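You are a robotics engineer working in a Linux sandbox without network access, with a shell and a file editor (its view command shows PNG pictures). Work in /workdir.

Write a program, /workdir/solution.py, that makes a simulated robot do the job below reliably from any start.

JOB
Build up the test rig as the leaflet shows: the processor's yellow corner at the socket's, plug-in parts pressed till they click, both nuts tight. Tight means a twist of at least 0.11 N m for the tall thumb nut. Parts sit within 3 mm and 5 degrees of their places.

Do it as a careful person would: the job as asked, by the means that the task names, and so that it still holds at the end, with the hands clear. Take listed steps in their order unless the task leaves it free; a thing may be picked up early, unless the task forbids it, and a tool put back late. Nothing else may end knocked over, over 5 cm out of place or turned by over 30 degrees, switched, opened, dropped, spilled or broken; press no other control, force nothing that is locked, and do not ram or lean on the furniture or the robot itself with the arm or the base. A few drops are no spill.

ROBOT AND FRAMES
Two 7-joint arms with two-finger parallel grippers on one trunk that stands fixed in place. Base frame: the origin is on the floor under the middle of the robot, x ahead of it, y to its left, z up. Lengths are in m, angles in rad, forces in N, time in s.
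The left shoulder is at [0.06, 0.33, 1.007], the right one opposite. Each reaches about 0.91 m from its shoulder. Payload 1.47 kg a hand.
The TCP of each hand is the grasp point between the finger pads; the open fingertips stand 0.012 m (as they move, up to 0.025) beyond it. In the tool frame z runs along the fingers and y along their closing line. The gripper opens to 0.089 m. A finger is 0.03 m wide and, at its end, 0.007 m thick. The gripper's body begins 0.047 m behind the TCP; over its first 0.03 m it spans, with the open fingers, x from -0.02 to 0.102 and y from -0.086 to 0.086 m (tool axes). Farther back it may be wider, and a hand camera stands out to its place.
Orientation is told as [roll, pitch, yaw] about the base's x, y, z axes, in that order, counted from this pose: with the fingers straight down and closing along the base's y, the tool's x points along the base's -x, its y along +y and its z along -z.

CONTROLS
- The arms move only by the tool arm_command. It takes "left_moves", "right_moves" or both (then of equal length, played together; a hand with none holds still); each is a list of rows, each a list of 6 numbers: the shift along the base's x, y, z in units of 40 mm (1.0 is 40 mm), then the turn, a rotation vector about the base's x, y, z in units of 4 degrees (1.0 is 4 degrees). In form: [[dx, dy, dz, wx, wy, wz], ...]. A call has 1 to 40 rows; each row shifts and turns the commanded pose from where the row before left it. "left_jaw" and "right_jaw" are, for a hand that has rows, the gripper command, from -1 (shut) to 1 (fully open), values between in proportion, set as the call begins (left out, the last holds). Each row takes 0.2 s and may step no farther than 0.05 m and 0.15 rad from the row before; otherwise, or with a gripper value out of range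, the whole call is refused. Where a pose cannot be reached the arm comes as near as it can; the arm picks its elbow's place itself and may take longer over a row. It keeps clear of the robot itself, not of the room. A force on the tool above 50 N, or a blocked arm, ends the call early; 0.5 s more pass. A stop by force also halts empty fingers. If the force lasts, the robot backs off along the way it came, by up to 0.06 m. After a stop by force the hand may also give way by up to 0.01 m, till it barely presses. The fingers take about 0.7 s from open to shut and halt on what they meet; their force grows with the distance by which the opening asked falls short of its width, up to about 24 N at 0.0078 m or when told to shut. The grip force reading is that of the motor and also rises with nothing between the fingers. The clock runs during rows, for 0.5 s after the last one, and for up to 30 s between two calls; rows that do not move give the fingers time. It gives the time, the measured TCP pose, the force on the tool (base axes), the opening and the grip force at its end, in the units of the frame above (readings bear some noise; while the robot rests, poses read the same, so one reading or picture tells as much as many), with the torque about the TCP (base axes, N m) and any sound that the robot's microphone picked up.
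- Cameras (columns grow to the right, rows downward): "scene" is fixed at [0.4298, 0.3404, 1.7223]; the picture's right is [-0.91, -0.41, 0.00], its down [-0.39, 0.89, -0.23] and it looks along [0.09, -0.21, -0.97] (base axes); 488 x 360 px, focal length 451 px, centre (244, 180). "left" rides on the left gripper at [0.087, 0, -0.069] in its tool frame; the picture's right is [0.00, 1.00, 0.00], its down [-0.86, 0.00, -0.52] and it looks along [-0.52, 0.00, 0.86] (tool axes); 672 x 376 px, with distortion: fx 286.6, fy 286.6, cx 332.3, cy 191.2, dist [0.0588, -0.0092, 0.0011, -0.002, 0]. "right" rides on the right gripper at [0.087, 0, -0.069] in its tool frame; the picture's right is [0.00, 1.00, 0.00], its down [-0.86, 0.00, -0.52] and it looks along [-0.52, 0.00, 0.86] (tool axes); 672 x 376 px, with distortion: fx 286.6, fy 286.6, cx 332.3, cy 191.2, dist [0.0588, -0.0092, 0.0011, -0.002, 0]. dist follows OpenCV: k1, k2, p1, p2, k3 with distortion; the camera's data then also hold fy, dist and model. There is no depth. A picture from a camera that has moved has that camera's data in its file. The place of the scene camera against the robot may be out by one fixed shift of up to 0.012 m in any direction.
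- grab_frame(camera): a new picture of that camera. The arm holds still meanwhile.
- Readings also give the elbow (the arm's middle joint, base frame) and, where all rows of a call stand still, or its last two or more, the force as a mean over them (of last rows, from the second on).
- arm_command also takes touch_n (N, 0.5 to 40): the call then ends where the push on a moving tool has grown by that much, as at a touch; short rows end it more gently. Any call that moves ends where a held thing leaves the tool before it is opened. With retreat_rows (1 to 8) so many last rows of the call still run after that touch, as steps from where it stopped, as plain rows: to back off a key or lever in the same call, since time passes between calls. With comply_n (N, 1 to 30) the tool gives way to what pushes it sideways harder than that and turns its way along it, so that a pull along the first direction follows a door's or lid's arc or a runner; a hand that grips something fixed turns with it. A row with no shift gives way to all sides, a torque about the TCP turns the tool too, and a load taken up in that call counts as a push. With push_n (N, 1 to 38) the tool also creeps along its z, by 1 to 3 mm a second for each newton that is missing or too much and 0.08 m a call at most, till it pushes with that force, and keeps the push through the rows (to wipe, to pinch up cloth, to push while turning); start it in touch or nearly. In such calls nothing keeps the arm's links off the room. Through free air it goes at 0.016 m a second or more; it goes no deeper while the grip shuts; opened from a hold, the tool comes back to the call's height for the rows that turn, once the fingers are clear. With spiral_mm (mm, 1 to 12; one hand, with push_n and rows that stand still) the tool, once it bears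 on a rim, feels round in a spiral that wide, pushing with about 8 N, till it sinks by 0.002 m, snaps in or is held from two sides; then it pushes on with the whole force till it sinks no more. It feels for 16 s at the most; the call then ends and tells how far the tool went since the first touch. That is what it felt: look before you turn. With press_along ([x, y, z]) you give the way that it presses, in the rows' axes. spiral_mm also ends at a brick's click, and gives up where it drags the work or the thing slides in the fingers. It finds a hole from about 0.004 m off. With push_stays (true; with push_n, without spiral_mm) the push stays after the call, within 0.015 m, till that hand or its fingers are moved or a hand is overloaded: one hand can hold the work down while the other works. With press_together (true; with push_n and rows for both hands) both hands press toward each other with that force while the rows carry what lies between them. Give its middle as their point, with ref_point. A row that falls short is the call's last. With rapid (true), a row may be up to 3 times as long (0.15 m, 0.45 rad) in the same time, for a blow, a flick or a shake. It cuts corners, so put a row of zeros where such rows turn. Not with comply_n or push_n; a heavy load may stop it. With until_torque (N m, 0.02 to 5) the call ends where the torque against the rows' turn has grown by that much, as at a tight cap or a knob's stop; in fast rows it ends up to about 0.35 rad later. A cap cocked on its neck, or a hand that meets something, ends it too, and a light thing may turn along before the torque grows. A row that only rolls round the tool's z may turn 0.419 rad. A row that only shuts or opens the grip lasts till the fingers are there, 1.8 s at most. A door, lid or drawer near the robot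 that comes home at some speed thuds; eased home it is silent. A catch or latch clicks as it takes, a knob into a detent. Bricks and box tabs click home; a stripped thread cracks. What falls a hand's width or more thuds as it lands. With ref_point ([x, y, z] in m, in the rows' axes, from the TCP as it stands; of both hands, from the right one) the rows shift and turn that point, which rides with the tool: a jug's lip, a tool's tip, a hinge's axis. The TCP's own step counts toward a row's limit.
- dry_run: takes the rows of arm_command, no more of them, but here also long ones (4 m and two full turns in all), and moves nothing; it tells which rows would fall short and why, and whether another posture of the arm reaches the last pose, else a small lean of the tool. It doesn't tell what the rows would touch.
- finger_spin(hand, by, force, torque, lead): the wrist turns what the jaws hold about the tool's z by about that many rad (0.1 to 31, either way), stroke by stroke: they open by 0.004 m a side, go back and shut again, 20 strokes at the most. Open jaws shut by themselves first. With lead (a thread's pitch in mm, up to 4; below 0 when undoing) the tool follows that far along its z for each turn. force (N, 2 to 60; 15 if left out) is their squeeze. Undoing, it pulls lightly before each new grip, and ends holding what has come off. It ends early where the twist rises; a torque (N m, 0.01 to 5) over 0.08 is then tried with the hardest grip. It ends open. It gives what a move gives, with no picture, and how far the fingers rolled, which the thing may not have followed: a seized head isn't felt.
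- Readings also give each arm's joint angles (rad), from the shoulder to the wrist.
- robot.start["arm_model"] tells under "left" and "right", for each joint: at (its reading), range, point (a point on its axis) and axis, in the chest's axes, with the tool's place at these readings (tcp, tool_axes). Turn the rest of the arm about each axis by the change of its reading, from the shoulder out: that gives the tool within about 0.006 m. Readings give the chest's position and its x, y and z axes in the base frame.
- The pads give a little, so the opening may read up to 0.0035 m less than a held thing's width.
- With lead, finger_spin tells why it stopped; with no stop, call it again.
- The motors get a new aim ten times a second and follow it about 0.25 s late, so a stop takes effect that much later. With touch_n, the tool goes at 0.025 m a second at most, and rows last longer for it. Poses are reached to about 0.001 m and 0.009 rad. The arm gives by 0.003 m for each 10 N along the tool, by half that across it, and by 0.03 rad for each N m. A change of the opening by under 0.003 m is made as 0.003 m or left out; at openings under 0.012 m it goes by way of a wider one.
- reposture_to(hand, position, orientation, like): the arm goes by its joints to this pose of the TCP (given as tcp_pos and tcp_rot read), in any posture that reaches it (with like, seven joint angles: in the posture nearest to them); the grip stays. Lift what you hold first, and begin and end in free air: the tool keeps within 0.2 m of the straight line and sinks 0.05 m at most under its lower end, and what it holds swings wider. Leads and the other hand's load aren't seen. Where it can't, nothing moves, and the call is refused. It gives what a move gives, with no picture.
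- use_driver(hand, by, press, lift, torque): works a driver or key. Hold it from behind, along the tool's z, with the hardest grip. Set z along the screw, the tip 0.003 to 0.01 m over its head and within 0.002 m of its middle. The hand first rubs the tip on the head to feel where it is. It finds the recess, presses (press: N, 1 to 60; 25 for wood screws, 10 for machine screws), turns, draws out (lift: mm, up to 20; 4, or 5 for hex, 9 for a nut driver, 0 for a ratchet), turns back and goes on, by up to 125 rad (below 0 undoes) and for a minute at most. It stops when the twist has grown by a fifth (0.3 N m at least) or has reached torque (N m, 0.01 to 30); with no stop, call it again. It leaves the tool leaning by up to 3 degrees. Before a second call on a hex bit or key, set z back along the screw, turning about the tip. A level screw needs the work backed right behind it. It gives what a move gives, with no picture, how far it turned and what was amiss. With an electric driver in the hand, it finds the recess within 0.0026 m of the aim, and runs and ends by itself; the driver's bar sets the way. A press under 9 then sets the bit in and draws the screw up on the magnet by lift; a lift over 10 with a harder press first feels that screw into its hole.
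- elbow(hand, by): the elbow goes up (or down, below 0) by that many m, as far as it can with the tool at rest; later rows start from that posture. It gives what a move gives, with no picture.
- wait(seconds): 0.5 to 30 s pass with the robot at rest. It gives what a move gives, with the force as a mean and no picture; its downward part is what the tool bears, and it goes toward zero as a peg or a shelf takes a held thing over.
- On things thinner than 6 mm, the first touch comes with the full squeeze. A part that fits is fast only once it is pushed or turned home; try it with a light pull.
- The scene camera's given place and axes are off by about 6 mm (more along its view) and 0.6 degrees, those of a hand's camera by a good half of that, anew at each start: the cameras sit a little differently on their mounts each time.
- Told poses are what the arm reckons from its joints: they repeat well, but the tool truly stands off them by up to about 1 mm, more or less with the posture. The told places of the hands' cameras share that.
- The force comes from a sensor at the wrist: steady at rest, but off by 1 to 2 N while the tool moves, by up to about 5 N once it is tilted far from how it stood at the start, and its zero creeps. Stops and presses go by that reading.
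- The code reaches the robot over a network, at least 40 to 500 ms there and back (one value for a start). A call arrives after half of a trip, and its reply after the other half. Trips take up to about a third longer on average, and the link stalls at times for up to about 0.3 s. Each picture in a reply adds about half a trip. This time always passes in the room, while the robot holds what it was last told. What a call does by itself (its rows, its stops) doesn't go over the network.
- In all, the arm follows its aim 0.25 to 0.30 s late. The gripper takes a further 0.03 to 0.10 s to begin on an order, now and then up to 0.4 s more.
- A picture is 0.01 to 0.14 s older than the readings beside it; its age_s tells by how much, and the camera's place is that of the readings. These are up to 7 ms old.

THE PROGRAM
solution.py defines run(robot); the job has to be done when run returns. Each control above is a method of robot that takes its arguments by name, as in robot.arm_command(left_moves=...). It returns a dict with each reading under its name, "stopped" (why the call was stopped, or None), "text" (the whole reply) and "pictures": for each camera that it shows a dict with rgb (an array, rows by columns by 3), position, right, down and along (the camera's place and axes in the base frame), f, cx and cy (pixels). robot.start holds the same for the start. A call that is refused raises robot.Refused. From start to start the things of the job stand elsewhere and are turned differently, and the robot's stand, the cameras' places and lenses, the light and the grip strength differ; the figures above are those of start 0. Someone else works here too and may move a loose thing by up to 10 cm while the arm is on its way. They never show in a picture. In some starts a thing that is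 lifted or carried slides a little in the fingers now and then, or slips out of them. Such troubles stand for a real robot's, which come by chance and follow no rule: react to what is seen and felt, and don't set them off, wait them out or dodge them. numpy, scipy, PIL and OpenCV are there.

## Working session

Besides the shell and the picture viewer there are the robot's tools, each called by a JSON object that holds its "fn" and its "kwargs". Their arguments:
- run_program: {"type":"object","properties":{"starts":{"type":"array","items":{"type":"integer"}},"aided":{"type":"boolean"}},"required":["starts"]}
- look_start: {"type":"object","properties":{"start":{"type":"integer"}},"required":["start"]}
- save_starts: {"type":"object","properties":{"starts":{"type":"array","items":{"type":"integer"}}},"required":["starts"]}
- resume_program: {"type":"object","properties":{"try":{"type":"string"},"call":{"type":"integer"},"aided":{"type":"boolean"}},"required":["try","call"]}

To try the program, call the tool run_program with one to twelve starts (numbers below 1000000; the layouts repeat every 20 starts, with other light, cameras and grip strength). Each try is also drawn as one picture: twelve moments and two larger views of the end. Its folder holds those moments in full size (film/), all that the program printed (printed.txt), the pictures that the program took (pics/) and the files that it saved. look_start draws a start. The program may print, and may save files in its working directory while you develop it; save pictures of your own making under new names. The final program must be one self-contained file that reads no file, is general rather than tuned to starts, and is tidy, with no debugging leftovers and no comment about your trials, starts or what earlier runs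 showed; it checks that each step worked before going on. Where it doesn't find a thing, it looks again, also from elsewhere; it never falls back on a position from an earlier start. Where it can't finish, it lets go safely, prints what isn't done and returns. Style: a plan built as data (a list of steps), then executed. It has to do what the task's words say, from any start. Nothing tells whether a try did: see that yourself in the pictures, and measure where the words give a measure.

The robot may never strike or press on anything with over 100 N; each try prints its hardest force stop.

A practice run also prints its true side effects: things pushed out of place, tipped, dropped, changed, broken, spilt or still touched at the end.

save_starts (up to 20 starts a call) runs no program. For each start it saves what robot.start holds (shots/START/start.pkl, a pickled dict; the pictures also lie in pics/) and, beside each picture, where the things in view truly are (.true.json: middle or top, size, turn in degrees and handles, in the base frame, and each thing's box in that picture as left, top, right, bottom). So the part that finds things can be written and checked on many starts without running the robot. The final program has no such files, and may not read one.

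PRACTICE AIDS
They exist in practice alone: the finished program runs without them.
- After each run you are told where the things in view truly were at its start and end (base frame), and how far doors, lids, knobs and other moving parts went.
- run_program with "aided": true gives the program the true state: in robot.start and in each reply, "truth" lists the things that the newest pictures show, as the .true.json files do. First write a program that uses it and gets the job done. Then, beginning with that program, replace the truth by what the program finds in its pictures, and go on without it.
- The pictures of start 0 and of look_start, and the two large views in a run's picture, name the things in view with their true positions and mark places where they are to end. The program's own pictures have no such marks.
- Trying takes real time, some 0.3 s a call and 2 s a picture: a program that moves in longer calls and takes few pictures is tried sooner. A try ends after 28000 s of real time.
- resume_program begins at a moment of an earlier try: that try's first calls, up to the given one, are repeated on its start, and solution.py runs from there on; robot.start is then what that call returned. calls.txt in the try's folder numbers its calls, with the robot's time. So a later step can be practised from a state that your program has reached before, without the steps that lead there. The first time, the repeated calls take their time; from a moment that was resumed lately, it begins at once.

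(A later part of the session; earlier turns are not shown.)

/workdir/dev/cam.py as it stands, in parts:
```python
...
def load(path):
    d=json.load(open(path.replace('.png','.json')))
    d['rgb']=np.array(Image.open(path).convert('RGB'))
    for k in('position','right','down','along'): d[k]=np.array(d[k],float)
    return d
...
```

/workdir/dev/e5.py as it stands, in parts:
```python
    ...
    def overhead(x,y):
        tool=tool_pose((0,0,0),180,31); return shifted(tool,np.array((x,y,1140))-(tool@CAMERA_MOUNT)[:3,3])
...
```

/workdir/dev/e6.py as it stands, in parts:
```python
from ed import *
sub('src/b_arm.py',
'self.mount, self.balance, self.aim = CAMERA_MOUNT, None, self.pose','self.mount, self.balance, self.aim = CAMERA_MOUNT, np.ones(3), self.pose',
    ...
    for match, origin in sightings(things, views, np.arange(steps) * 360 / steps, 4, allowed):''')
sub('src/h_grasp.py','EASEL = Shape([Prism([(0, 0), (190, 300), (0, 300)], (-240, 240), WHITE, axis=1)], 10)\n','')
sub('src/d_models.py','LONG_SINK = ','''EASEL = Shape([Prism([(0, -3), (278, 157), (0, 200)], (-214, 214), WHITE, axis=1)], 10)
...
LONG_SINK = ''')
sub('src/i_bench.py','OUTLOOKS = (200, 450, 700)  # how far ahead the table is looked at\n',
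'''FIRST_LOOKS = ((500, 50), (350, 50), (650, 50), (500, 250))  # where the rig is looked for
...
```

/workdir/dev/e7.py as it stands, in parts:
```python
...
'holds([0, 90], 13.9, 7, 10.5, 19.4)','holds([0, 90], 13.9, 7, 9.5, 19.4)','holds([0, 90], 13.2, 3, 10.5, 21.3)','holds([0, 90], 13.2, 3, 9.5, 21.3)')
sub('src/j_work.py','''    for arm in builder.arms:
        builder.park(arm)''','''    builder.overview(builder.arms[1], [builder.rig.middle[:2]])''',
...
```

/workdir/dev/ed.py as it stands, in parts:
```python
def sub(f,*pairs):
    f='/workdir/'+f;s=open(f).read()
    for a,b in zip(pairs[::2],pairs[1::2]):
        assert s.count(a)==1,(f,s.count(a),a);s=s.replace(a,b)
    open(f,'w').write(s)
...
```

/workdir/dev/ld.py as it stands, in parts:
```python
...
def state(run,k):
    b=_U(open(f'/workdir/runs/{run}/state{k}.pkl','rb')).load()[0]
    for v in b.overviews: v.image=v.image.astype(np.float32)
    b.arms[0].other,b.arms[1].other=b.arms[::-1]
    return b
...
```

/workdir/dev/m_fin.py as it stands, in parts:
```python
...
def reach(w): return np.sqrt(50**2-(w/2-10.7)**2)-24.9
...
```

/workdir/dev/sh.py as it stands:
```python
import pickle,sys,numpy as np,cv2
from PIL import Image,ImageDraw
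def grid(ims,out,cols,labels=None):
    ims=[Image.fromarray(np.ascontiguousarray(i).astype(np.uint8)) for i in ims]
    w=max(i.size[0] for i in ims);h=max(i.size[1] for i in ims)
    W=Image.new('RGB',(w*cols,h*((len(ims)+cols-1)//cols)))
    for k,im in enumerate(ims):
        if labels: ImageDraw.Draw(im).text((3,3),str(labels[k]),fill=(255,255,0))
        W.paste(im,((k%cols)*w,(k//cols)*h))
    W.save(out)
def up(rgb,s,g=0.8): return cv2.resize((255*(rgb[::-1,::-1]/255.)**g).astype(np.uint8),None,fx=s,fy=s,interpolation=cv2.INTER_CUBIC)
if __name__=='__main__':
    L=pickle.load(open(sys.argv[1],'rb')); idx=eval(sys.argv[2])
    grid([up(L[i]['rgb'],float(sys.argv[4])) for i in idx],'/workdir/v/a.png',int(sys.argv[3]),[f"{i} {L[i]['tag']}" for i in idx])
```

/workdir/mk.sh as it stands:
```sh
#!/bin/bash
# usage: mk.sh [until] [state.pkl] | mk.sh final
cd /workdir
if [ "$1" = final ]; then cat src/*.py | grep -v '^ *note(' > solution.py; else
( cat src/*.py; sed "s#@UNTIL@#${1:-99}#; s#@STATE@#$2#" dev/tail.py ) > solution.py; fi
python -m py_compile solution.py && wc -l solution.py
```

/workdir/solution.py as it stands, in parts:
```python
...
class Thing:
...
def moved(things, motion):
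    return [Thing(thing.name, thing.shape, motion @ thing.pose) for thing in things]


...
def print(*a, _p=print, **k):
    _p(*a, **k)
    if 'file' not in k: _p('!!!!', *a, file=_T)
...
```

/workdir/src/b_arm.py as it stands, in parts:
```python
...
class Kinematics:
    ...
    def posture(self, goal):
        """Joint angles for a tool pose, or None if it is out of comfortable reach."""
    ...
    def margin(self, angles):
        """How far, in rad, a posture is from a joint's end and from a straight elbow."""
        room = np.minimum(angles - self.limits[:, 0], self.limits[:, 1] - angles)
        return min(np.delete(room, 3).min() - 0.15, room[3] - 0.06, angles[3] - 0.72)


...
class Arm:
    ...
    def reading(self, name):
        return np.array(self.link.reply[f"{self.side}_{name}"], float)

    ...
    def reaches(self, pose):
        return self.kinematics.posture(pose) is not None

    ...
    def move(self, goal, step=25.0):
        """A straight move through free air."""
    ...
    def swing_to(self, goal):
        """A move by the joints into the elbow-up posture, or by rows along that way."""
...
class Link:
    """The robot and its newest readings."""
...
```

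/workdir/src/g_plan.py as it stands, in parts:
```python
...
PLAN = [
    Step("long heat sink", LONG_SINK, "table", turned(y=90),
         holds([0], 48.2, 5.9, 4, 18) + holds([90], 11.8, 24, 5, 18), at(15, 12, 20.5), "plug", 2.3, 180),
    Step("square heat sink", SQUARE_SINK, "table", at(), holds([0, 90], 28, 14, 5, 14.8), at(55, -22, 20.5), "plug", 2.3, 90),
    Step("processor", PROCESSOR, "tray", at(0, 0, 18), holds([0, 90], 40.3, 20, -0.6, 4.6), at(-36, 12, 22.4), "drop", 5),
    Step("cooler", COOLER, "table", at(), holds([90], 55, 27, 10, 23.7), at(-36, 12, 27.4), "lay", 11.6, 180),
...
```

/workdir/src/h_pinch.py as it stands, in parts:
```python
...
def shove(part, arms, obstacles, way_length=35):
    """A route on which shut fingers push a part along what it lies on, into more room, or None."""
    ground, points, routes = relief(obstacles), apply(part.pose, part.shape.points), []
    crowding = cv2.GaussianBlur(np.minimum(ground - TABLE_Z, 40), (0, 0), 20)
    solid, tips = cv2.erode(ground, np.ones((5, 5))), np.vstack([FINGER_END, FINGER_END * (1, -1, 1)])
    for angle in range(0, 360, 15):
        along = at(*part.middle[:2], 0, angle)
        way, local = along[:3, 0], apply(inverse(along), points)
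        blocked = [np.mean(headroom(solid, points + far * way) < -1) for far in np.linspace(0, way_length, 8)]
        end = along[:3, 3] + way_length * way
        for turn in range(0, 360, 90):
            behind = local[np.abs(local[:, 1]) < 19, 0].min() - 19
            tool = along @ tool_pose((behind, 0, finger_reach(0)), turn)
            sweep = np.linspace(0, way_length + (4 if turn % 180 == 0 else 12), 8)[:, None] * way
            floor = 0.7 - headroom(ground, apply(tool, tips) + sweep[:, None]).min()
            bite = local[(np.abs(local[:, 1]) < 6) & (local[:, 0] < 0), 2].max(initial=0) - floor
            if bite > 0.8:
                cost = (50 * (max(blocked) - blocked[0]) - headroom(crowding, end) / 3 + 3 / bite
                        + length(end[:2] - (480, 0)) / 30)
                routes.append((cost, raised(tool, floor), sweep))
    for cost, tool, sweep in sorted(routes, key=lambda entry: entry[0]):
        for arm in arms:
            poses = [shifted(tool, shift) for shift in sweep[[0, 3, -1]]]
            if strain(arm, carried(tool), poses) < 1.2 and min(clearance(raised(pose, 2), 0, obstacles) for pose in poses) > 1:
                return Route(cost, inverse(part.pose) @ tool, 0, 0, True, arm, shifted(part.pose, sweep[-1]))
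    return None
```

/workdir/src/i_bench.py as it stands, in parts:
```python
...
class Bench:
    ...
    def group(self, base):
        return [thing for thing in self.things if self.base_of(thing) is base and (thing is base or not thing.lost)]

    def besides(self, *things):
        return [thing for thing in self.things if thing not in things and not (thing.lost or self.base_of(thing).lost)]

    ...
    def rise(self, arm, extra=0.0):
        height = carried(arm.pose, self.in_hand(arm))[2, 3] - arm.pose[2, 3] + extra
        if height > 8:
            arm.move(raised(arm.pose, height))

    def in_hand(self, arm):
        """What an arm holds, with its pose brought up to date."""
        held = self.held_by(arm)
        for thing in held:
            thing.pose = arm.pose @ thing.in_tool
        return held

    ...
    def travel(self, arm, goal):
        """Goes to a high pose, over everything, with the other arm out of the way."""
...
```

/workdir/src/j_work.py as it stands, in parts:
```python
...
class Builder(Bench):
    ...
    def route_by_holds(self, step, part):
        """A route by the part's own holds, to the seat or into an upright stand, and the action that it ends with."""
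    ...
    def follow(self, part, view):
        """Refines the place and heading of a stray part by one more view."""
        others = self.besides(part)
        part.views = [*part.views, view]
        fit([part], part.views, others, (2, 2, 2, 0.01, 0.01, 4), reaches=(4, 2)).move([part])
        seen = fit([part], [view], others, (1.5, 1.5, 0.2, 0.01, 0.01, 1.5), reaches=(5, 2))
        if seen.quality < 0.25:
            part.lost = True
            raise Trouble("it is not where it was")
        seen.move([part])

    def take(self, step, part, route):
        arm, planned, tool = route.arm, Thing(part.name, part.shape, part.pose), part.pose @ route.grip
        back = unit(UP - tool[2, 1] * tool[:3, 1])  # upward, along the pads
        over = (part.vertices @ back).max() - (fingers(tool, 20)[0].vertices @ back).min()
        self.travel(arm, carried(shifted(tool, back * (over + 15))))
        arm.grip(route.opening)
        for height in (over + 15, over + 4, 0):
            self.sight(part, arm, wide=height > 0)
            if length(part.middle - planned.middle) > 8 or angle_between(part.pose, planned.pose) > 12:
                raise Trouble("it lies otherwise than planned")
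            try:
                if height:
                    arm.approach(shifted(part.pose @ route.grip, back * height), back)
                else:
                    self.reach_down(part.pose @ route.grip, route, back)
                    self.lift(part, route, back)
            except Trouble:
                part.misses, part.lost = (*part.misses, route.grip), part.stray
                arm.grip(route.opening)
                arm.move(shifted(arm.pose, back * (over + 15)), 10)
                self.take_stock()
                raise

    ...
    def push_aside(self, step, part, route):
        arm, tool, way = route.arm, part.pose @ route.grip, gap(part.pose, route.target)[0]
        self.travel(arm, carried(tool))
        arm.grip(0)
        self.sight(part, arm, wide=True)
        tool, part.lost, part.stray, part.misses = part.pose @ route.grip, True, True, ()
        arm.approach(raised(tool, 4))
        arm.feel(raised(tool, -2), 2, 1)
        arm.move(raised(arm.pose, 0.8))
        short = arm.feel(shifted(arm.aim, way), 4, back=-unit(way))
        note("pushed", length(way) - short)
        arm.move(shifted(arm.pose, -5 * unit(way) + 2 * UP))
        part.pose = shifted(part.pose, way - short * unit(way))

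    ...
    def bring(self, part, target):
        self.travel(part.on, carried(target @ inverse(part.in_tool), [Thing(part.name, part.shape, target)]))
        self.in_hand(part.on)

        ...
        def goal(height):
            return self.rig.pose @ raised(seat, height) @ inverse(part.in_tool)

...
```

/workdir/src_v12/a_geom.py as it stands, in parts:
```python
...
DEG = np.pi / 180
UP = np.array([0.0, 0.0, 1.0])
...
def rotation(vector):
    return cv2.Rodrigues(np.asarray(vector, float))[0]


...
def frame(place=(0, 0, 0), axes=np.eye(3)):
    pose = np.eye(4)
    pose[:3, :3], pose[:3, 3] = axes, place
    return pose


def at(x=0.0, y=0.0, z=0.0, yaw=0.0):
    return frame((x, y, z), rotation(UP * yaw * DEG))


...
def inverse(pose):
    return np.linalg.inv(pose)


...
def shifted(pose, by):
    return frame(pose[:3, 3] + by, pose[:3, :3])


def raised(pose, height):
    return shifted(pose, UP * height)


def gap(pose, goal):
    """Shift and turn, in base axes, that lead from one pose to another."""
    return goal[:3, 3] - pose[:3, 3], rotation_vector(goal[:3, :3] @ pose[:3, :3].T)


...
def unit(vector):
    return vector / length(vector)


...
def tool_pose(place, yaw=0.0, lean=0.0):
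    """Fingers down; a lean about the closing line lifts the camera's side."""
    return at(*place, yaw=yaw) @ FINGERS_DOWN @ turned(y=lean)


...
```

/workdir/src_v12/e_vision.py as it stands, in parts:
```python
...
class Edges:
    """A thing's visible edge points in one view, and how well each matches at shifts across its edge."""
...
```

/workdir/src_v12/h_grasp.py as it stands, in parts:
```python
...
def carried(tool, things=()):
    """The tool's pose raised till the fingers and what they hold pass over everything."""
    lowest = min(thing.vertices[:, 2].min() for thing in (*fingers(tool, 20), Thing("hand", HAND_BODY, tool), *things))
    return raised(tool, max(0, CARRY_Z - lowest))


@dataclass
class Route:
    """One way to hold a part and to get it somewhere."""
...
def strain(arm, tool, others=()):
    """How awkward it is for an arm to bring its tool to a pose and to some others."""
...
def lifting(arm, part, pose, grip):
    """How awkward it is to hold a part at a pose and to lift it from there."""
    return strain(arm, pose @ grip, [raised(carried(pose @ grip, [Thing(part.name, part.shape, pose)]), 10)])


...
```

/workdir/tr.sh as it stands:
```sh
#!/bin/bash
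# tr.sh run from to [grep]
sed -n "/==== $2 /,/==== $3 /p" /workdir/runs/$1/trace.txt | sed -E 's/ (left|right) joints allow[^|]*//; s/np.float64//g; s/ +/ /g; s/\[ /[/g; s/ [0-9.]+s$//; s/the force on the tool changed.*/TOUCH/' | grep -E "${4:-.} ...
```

```bash
cd /workdir; cp -r src src_v13; python - <<'E'
import sys; sys.path.insert(0,'dev')
from ed import *
sub('src/h_grasp.py','''@dataclass
class Route:''','''def overhead(arm, tool, things=()):
    """The carrying pose over a tool's pose; far out, the fingers point outward to keep it in reach."""
    middle, sideways = at(*tool[:3, 3]), unit(np.cross(tool[:3, 3] - arm.kinematics.shoulder, UP))
    for angle in (0, 5, 10, 15):
        tilt = middle @ frame(axes=rotation(sideways * angle * DEG)) @ inverse(middle)
        pose = carried(tilt @ tool, moved(things, tilt))
        if arm.reaches(raised(pose, 10)):
            return pose
    return carried(tool, things)


@dataclass
class Route:''',
'''    return strain(arm, pose @ grip, [raised(carried(pose @ grip, [Thing(part.name, part.shape, pose)]), 10)])
''','''    low = strain(arm, pose @ grip)
    return low if low == np.inf else max(low, strain(arm, overhead(arm, pose @ grip, [Thing(part.name, part.shape, pose)])))
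''')
sub('src/h_pinch.py','strain(arm, carried(tool), poses)','strain(arm, overhead(arm, tool), poses)')
sub('src/i_bench.py','''        height = carried(arm.pose, self.in_hand(arm))[2, 3] - arm.pose[2, 3] + extra
        if height > 8:
            arm.move(raised(arm.pose, height))
''','''        goal = overhead(arm, raised(arm.pose, extra), moved(self.in_hand(arm), at(z=extra)))
        if goal[2, 3] - arm.pose[2, 3] > 8:
            arm.move(goal)
''')
sub('src/j_work.py','self.travel(arm, carried(shifted(tool, back * (over + 15))))','self.travel(arm, overhead(arm, shifted(tool, back * (over + 15))))',
'self.travel(arm, carried(tool))','self.travel(arm, overhead(arm, tool))',
'self.travel(part.on, carried(target @ inverse(part.in_tool), [Thing(part.name, part.shape, target)]))','self.travel(part.on, overhead(part.on, target @ inverse(part.in_tool), [Thing(part.name, part.shape, target)]))')
sub('src/b_arm.py','angles[3] - 0.72','angles[3] - 0.62')
E
cat src/a_geom.py src/b_arm.py > solution.py; cat >> solution.py <<'E'

def run(robot):
    link = Link(robot); arm = Arm(link, "left")
    np.set_printoptions(suppress=True, precision=2)
    for x, z in ((740, 920), (755, 920), (761, 920), (765, 900), (768, 900), (750, 940), (758, 940)):
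        g = tool_pose((x, 305, z), 90); a = arm.kinematics.posture(g)
        if a is None: print(x, z, None); continue
        try:
            arm.swing_to(tool_pose((600, 305, 950), 90))
            arm.swing_to(g); e1 = gap(arm.pose, g); j = arm.reading("joint angles")
            arm.move(shifted(g, (-30, 0, 0))); t = link.reply["time"]; arm.move(g); e2 = gap(arm.pose, g)
            print(x, z, round(a[3], 2), j, e1[0], e2[0], e2[1] / DEG, arm.reading("joint angles"), round(link.reply["time"] - t, 1), arm.reading("force"))
        except Trouble as t: print(x, z, a[3], t, gap(arm.pose, g)[0])
E
```

```text
(no output)
```

{"fn": "run_program", "kwargs": {"starts": [4], "aided": true}}

```text
start 4: the program ran to its end; ended at 26 s after 16 calls; force stops 0; side effects: none; picture: runs/016_start4/film.png
truly, at the start (base frame, m): test rig middle [0.597, 0.076, 0.76], turned -89.0 degrees; test processor middle [0.505, -0.103, 0.76], turned -87.0 degrees; processor cooler middle [0.653, -0.112, 0.752], turned 114.0 degrees; memory module middle [0.63, 0.301, 0.765], turned -179.0 degrees; memory module middle [0.672, 0.302, 0.765], turned -179.0 degrees; graphics card middle [0.764, 0.304, 0.783], turned -89.0 degrees; network card middle [0.711, 0.336, 0.778], turned -89.0 degrees; flash drive middle [0.718, 0.256, 0.788], turned -89.0 degrees; round beeper middle [0.529, 0.342, 0.758], turned -89.0 degrees; start module middle [0.53, 0.262, 0.759], turned -89.0 degrees; code display middle [0.577, 0.343, 0.765], turned -89.0 degrees; clock module middle [0.579, 0.263, 0.765], turned -89.0 degrees; square heat sink middle [0.811, -0.179, 0.747], turned -59.0 degrees; long heat sink middle [0.784, 0.124, 0.746], turned -164.0 degrees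; tall thumb nut middle [0.488, -0.155, 0.764], turned 93.0 degrees; tall thumb nut middle [0.528, -0.189, 0.764], turned 93.0 degrees
truly, at the end (base frame, m): test rig middle [0.597, 0.076, 0.76], turned -89.0 degrees; test processor middle [0.505, -0.103, 0.76], turned -87.0 degrees; processor cooler middle [0.653, -0.112, 0.752], turned 114.0 degrees; memory module middle [0.63, 0.301, 0.765], turned -179.0 degrees; memory module middle [0.672, 0.302, 0.765], turned -179.0 degrees; graphics card middle [0.764, 0.304, 0.783], turned -89.0 degrees; network card middle [0.711, 0.336, 0.778], turned -89.0 degrees; flash drive middle [0.718, 0.256, 0.788], turned -89.0 degrees; round beeper middle [0.529, 0.342, 0.758], turned -89.0 degrees; start module middle [0.53, 0.262, 0.759], turned -89.0 degrees; code display middle [0.577, 0.343, 0.765], turned -89.0 degrees; clock module middle [0.579, 0.263, 0.765], turned -89.0 degrees; square heat sink middle [0.811, -0.179, 0.747], turned -59.0 degrees; long heat sink middle [0.784, 0.124, 0.746], turned -164.0 degrees; tall thumb nut middle [0.488, -0.155, 0.764], turned 93.0 degrees; tall thumb nut middle [0.528, -0.189, 0.764], turned 93.0 degrees
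740 920 0.94 [ 0.03  0.84  0.01  0.94 -0.01  1.36 -1.53] [-0.2  0.3  0.5] [-0.1 -0.5 -0.9] [ 0.29  0.17 -0.13] [ 0.02  0.84  0.02  0.95 -0.01  1.35 -1.53] 1.2 [-0.2  0.2  0.2]
755 920 0.74 [ 0.02  0.95  0.04  0.75 -0.03  1.44 -1.52] [ 0.4 -0.2  0. ] [-0.1  0.6 -0.1] [-0.11  0.11 -0.01] [ 0.02  0.96  0.04  0.74 -0.03  1.44 -1.52] 1.3 [0.  0.1 0.2]
761 920 None
765 900 0.63 [ 0.03  1.05  0.02  0.63 -0.02  1.46 -1.53] [ 0.  -0.1 -0.4] [ 0.1 -0.1  0.4] [ 0.29 -0.23 -0.01] [ 0.03  1.06  0.02  0.61 -0.02  1.47 -1.53] 1.3 [0.2 0.1 0.2]
768 900 None
750 940 0.73 [ 0.02  0.94  0.04  0.71 -0.04  1.49 -1.52] [ 0.1  0.1 -0.1] [-0.6  0.   0.2] [ 0.23  0.11 -0.01] [ 0.02  0.93  0.04  0.73 -0.03  1.48 -1.52] 1.2 [0.2 0.1 0.2]
758 940 None
```

```bash
cd /workdir/dev; cat > x6.py <<'E'
exec(open('/workdir/dev/ld.py').read())
import json,time
def note(*a): pass
def truth(s):
    g={}
    for f in sorted(glob.glob(f'/workdir/shots/{s}/pics/*.true.json')):
        T=json.load(open(f));T=T if isinstance(T,list) else T.get('things',T)
        for t in T: g[t['name']]=at(*np.array(t['centre'][:2])*1000,0,t.get('yaw',0))
    return g
ref=state('015_start4',0);g0=truth(4)
print(list(g0))
anchor={'rig':'test rig','holder':'graphics card','tray':'test processor','long heat sink':'long heat sink','square heat sink':'square heat sink','cooler':'processor cooler'}
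for s in map(int,sys.argv[1:]):
    b=state('015_start4',0);g=truth(s);out=[]
    for t in b.things:
        if t.name in anchor:
            a=anchor[t.name]
            if a not in g: out.append('no '+a); continue
            M=g[a]@inverse(g0[a])
            for u in b.group(t): u.pose=M@u.pose
            if t.name=='rig': b.easel.pose=at(*(M[:3,:3]@np.zeros(3)+g[a][:3,3]-g0[a][:3,3]))@b.easel.pose
    b.parts['fan'].pose=at(400,-600,740)
    b.free_spots=lambda:[(0,np.array([330.,0]))]
    for k,st in enumerate(PLAN):
        p=b.parts[st.name]
        if k!=6:
            try:
                r,last=b.route_by_holds(st,p)
                out.append(f"{k}:{r.arm.side[0]}{r.cost:.1f}/{np.arccos(-(p.pose@r.grip)[2,2].clip(-1,1))/DEG:.0f}"+('' if last==b.install else 'T') if r else f'{k}:NONE')
            except Exception as e: out.append(f'{k}:{e!r}')
        p.on,p.pose=b.rig,b.rig.pose@st.seat
    print(s,*out,flush=True)
E
(python x6.py 0 1 2 3 4 5 6 7 8 9 > /tmp/a.txt &  python x6.py 10 11 12 13 14 15 16 17 18 19 > /tmp/b.txt; wait); cat /tmp/a.txt; tail -n +2 /tmp/b.txt
```

```text
['test rig', 'test processor', 'processor cooler', 'memory module', 'graphics card', 'network card', 'flash drive', 'round beeper', 'start module', 'code display', 'clock module', 'square heat sink', 'long heat sink', 'tall thumb nut']
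0 0:NONE 1:l1.0/0 2:l2.2/0 3:l1.0/0 4:l2.2/0 5:r2.2/0 7:l0.8/0 8:l1.2/0 9:l0.9/0 10:l0.9/0 11:l1.6/0 12:l2.3/0 13:l0.7/0 14:l0.7/0 15:l0.7/0
1 0:r11.3/45T 1:r0.9/0 2:r2.3/0 3:r0.8/0 4:r2.5/0 5:r2.2/0 7:l1.0/0 8:l1.5/0 9:l1.1/0 10:l1.0/0 11:l1.7/0 12:l2.4/0 13:l0.7/0 14:l0.7/0 15:l1.0/0
2 0:NONE 1:l0.9/0 2:r2.4/0 3:r1.0/0 4:l2.4/0 5:r2.2/0 7:l0.8/0 8:l1.3/0 9:l1.0/0 10:l0.9/0 11:l1.7/0 12:l2.5/0 13:l0.6/0 14:l0.7/0 15:l0.7/0
3 0:NONE 1:l0.9/0 2:l2.4/0 3:r1.0/0 4:l2.4/0 5:r2.3/0 7:l0.8/0 8:l1.3/0 9:l1.0/0 10:l1.0/0 11:l1.8/0 12:l2.6/0 13:l0.6/0 14:l0.7/0 15:l0.7/0
4 0:NONE 1:r2.7/15 2:r2.4/0 3:r1.0/0 4:l2.4/0 5:r2.1/0 7:l0.8/0 8:l1.2/0 9:l0.9/0 10:l0.8/0 11:l1.6/0 12:l2.3/0 13:l0.8/0 14:l0.7/0 15:l0.9/0
5 0:NONE 1:r1.2/0 2:r2.1/0 3:r0.8/0 4:r2.1/0 5:r2.0/0 7:l1.0/0 8:l1.5/0 9:l1.0/0 10:l0.9/0 11:l1.6/0 12:l2.3/0 13:l0.8/0 14:l0.7/0 15:l1.1/0
6 0:NONE 1:r1.0/0 2:r2.2/0 3:r0.8/0 4:r2.1/0 5:r2.0/0 7:l1.3/0 8:l1.8/0 9:r1.2/0 10:l1.0/0 11:l1.7/0 12:l2.3/0 13:l2.3/15 14:l1.0/5 15:r2.0/10
7 0:r10.4/45T 1:r3.6/20 2:r2.3/0 3:r1.0/0 4:r2.4/0 5:r2.1/0 7:l0.8/0 8:l1.2/0 9:l0.9/0 10:l0.8/0 11:l1.6/0 12:l2.3/0 13:l0.9/0 14:l0.7/0 15:l0.9/0
8 0:NONE 1:r0.9/0 2:r2.3/0 3:r0.8/0 4:r2.4/0 5:r2.2/0 7:l1.0/0 8:l1.5/0 9:l1.1/0 10:l1.0/0 11:l1.7/0 12:l2.6/0 13:l0.7/0 14:l0.7/0 15:l1.0/0
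9 0:NONE 1:l1.0/0 2:l2.4/0 3:r1.0/0 4:l2.4/0 5:r2.3/0 7:l0.8/0 8:l1.3/0 9:l1.0/0 10:l1.0/0 11:l1.8/0 12:l2.6/0 13:l0.6/0 14:l0.7/0 15:l0.7/0
10 0:r10.4/45T 1:r0.9/0 2:r2.2/0 3:r0.8/0 4:r2.2/0 5:r2.1/0 7:l1.0/0 8:l1.5/0 9:l1.1/0 10:l1.0/0 11:l1.6/0 12:l2.3/0 13:l0.8/0 14:l0.7/0 15:l1.2/0
11 0:NONE 1:r0.9/0 2:r2.6/0 3:r0.9/0 4:l2.7/0 5:r2.6/0 7:l1.0/0 8:l1.6/0 9:l1.2/0 10:l1.2/0 11:l1.8/0 12:r3.0/0 13:l0.7/0 14:l0.7/0 15:l1.0/0
12 0:r10.4/45T 1:r1.8/5 2:r2.2/0 3:r0.8/0 4:r2.2/0 5:r2.0/0 7:l0.9/0 8:l1.4/0 9:l0.9/0 10:l0.9/0 11:l1.6/0 12:l2.3/0 13:l0.7/0 14:l0.7/0 15:l1.0/0
13 0:l10.4/45T 1:r1.2/0 2:l2.3/0 3:l0.8/0 4:l2.3/0 5:r2.2/0 7:l0.8/0 8:l1.2/0 9:l0.9/0 10:l0.9/0 11:l1.7/0 12:l2.4/0 13:l0.6/0 14:l0.6/0 15:l0.7/0
14 0:r11.4/20T 1:r1.0/0 2:r2.2/0 3:r0.8/0 4:r2.1/0 5:r2.1/0 7:l1.0/0 8:l1.5/0 9:l1.1/0 10:l0.9/0 11:l1.6/0 12:l2.3/0 13:l1.0/5 14:l0.7/0 15:r1.1/0
15 0:r10.3/45T 1:r1.3/5 2:r2.2/0 3:r0.8/0 4:r2.2/0 5:r2.0/0 7:l0.9/0 8:l1.4/0 9:l0.9/0 10:l0.9/0 11:l1.6/0 12:l2.3/0 13:l0.7/0 14:l0.7/0 15:l1.0/0
16 0:r10.3/45T 1:r1.5/5 2:l2.3/0 3:r1.0/0 4:l2.3/0 5:r2.1/0 7:l0.8/0 8:l1.3/0 9:l0.9/0 10:l0.9/0 11:l1.6/0 12:l2.3/0 13:l0.8/0 14:l0.7/0 15:l0.9/0
17 0:r10.4/45T 1:r4.7/25 2:r2.2/0 3:r0.9/0 4:r2.3/0 5:r2.0/0 7:l0.9/0 8:l1.4/0 9:l0.9/0 10:l0.8/0 11:l1.6/0 12:l2.3/0 13:l1.7/10 14:l0.8/0 15:l2.7/15
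18 0:NONE 1:l1.0/0 2:r2.4/0 3:r1.0/0 4:l2.4/0 5:r2.2/0 7:l0.8/0 8:l1.3/0 9:l1.0/0 10:l1.0/0 11:l1.8/0 12:l2.5/0 13:l0.6/0 14:l0.7/0 15:l0.7/0
19 0:r10.3/45T 1:r1.0/0 2:r2.3/0 3:r1.0/0 4:l2.4/0 5:r2.1/0 7:l0.8/0 8:l1.3/0 9:l1.0/0 10:l0.9/0 11:l1.7/0 12:l2.5/0 13:l0.6/0 14:l0.7/0 15:l0.7/0
```

```bash
cd /workdir; ./tr.sh 015_start7 9 10 'fit#|locate|route|!!!|short|lifted' 170 | head -70
```

```text
 route take install ('l', (0.9), 'w5.2/19.2', '', 'slant', 0, 0, array([-2., 0., 36.]), array([0., 0., -1.]))
 fit#83 track holder q0.81 n2500 [1.16 -0.37 -1.21 -0.06 0.04 -0.12]
 fit#84 sight clock module q0.84 n200 [-0.54 0.14 0. 0.01 -0.47 1.61]
 fit#85 track holder q0.77 n1766 [-0.04 0.25 -0.7 0.06 -0.12 0. ]
 fit#86 sight clock module q0.75 n189 [-0.64 0.07 0. -0.8 -0.7 1.67]
 fit#87 track holder q0.72 n1682 [-0.02 -0.08 -0.61 0.03 -0.06 -0. ]
 fit#88 sight clock module q0.64 n194 [-0.56 0.13 0. 1.02 -1.6 1.41]
 * short 0.46
 * lifted [-0.1 0.1 -0.4]
!!!! clock module: DELIBERATE DROP
 * locate#89 q0.88 s177023 [508.85 30.5 763.73] tilt 103
 fit#90 fitted part q0.88 n859 [-0.07 -0.01 0.03 1.44 -0.82 -0.22]
 fit#91 fitted part q0.88 n859 [-0.73 -0.46 -1.09 -6.71 11.89 3.24]
 fit#92 fitted part q0.56 n828 [1.39 -0.03 -1.18 4.6 -4.46 7.82]
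 fit#93 fitted part q0.64 n743 [-0.97 0.14 -1.84 -22.24 19.6 9.83]
 fit#94 fitted part q0.53 n1155 [0.51 -0.38 0.97 -2.43 6.87 1.12]
 fit#95 fitted part q0.53 n1158 [0.52 -0.36 3.43 24.29 -19.64 -5.08]
 fit#96 fitted part q0.39 n1126 [1.88 -1.29 -0.97 0.75 21.21 3.67]
 fit#97 fitted part q0.19 n932 [1.01 -0.81 2.54 -2.32 -4.93 2.32]
 fit#98 fitted part q0.88 n860 [0. 0.01 -0. -1.64 -0.02 -6.79]
 fit#99 fitted part q0.88 n859 [0. 0. 0. 3.13 6.16 -0.77]
 fit#100 fitted part q0.88 n859 [0. 0. -0. -5.95 3.17 1.51]
 fit#101 fitted part q0.88 n859 [0. 0. -0. 1.77 -0.08 6.77]
 fit#102 fitted part q0.88 n859 [-0. -0. -0. -3.11 -6.17 0.77]
 fit#103 fitted part q0.88 n859 [-0. -0. -0. 5.99 -3.19 -1.52]
 * locate#104 q0.88 s182867 [508.77 30.49 763.76] tilt 103
 route take hand_over install ('r', (7.8), 'w23.7/33.7', 'g', 'slant', 14, 71, array([23., -0., 3.]), array([-1., 0., 0.])) ('l', (1.4), 'w5.2/15.2', '', 'slant', 103, 0,
 fit#105 follow clock module q0.86 n1057 [-0.04 0.08 -0.11 0. 0. -0.16]
 fit#106 follow clock module q0.88 n198 [-0.93 1.48 0.14 -0. -0. 0.46]
 fit#107 follow clock module q0.84 n1263 [0.71 -1.26 -0.79 0. 0. -0.9 ]
 fit#108 follow clock module q0.85 n198 [-0.42 1.11 0.23 -0. -0. 1.34]
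 fit#109 follow clock module q0.84 n1458 [0.35 -1. -0.46 -0. -0. -1.42]
 fit#110 follow clock module q0.84 n197 [0.05 0.67 0.26 -0. -0. 1.25]
 * short 1.64
!!!! clock module: the fingers did not close on it
 * locate#111 q0.87 s144313 [504.12 21.83 764.51] tilt 107
 route take hand_over install ('r', (7.8), 'w14.2/24.2', '', 'slant', 13, 99, array([17., 0., -18.]), array([-0.9, -0. , 0.5])) ('l', (0.8), 'w5.2/15.2', '', 'slant', 107
 fit#112 follow clock module q0.83 n1022 [-0.01 0.03 0.02 -0. -0. 0.05]
 fit#113 follow clock module q0.85 n180 [-1.2 1.6 0.15 0. -0. -0.08]
 fit#114 follow clock module q0.81 n1182 [0.96 -1.46 0.13 -0. 0. 0.21]
 fit#115 follow clock module q0.84 n164 [-0.23 1.23 0.23 0. -0. -0.14]
 fit#116 follow clock module q0.81 n1353 [0.04 -0.77 0.46 0. -0. 0.89]
 fit#117 follow clock module q0.83 n164 [-0.11 0.43 0.19 -0. -0. -0.75]
 * short 0.03
!!!! clock module: it slipped out of the fingers
 * locate#118 q0.85 s133052 [504.42 18.94 764.03] tilt 105
 route take hand_over install ('r', (8.4), 'w8.4/13.4', 'g', 'slant', 12, 85, array([23., -2., -2.]), array([-0.9, -0.2, 0.3])) ('l', (2.2), 'w5.2/15.2', '', 'slant', 105
 fit#119 follow clock module q0.84 n868 [-0.02 0.02 0.04 0. -0. 0. ]
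 fit#120 follow clock module q0.85 n131 [-0.36 2.08 0.04 0. -0. 1.42]
 fit#121 follow clock module q0.83 n917 [0.37 -2.06 -0. 0. 0. -1.43]
 fit#122 follow clock module q0.60 n46 [0.07 0.69 0. -0. -0. -0.71]
 fit#123 follow clock module q0.82 n970 [-0.06 -0.69 0.04 0. 0. 0.63]
 fit#124 follow clock module q0.71 n54 [-0.07 0.82 0.01 -0. -0. -1.28]
 * short 2.28
!!!! clock module: the fingers did not close on it
 * locate#125 q0.88 s161066 [508.35 22.31 763.57] tilt 104
 route take hand_over install ('r', (13.9), 'w8.2/13.2', 'g', 'slant', 12, 84, array([24., -4., -2.]), array([-1. , -0.2, 0.2])) ('l', (2.2), 'w5.2/15.2', '', 'slant', 10
 fit#126 follow clock module q0.85 n917 [-0.06 -0.01 0.01 -0. -0. 0.06]
 fit#127 follow clock module q0.78 n132 [-1.1 2.35 0.11 0. -0. 0.63]
 fit#128 follow clock module q0.83 n948 [1.09 -2.35 -0.09 -0. -0. -0.63]
 fit#129 follow clock module q0.35 n33 [0.17 2.82 0.05 0. 0. -0.03]
 fit#130 follow clock module q0.83 n951 [-0.16 -2.81 -0.05 0. 0. -0. ]
 fit#131 follow clock module q0.00 n0 [0. 0. 0. 0. 0. 0.]
!!!! clock module: it is not where it was
 * locate#132 q0.88 s162669 [508.51 22.21 764.02] tilt 104
 route take hand_over install ('r', (12.6), 'w8.2/13.2', 'g', 'slant', 12, 84, array([23., -3., -2.]), array([-1. , -0.2, 0.2])) ('l', (2.2), 'w5.2/15.2', '', 'slant', 10
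 fit#133 follow clock module q0.86 n893 [-0.08 -0.01 0.01 -0. -0. 0.05]
 fit#134 follow clock module q0.78 n130 [-1.02 2.22 0.1 0. -0. 0.5 ]
 fit#135 follow clock module q0.83 n927 [1. -2.21 -0.09 -0. -0. -0.47]
 fit#136 follow clock module q0.29 n33 [0.17 2.52 0.05 0. -0. 0.01]
```

```bash
cd /workdir; python - <<'E'
import sys; sys.path.insert(0,'dev')
from ed import *
sub('src/j_work.py','''        """Refines the place and heading of a stray part by one more view."""
        others = self.besides(part)
''','''        """Refines the place and heading of a stray part by one more view, unless the fingers hide it."""
        others = self.besides(part)
        if len(Edges(view, part, others, 2).points) < 65:
            return
''')
E
./mk.sh
```

```text
2304 solution.py
```

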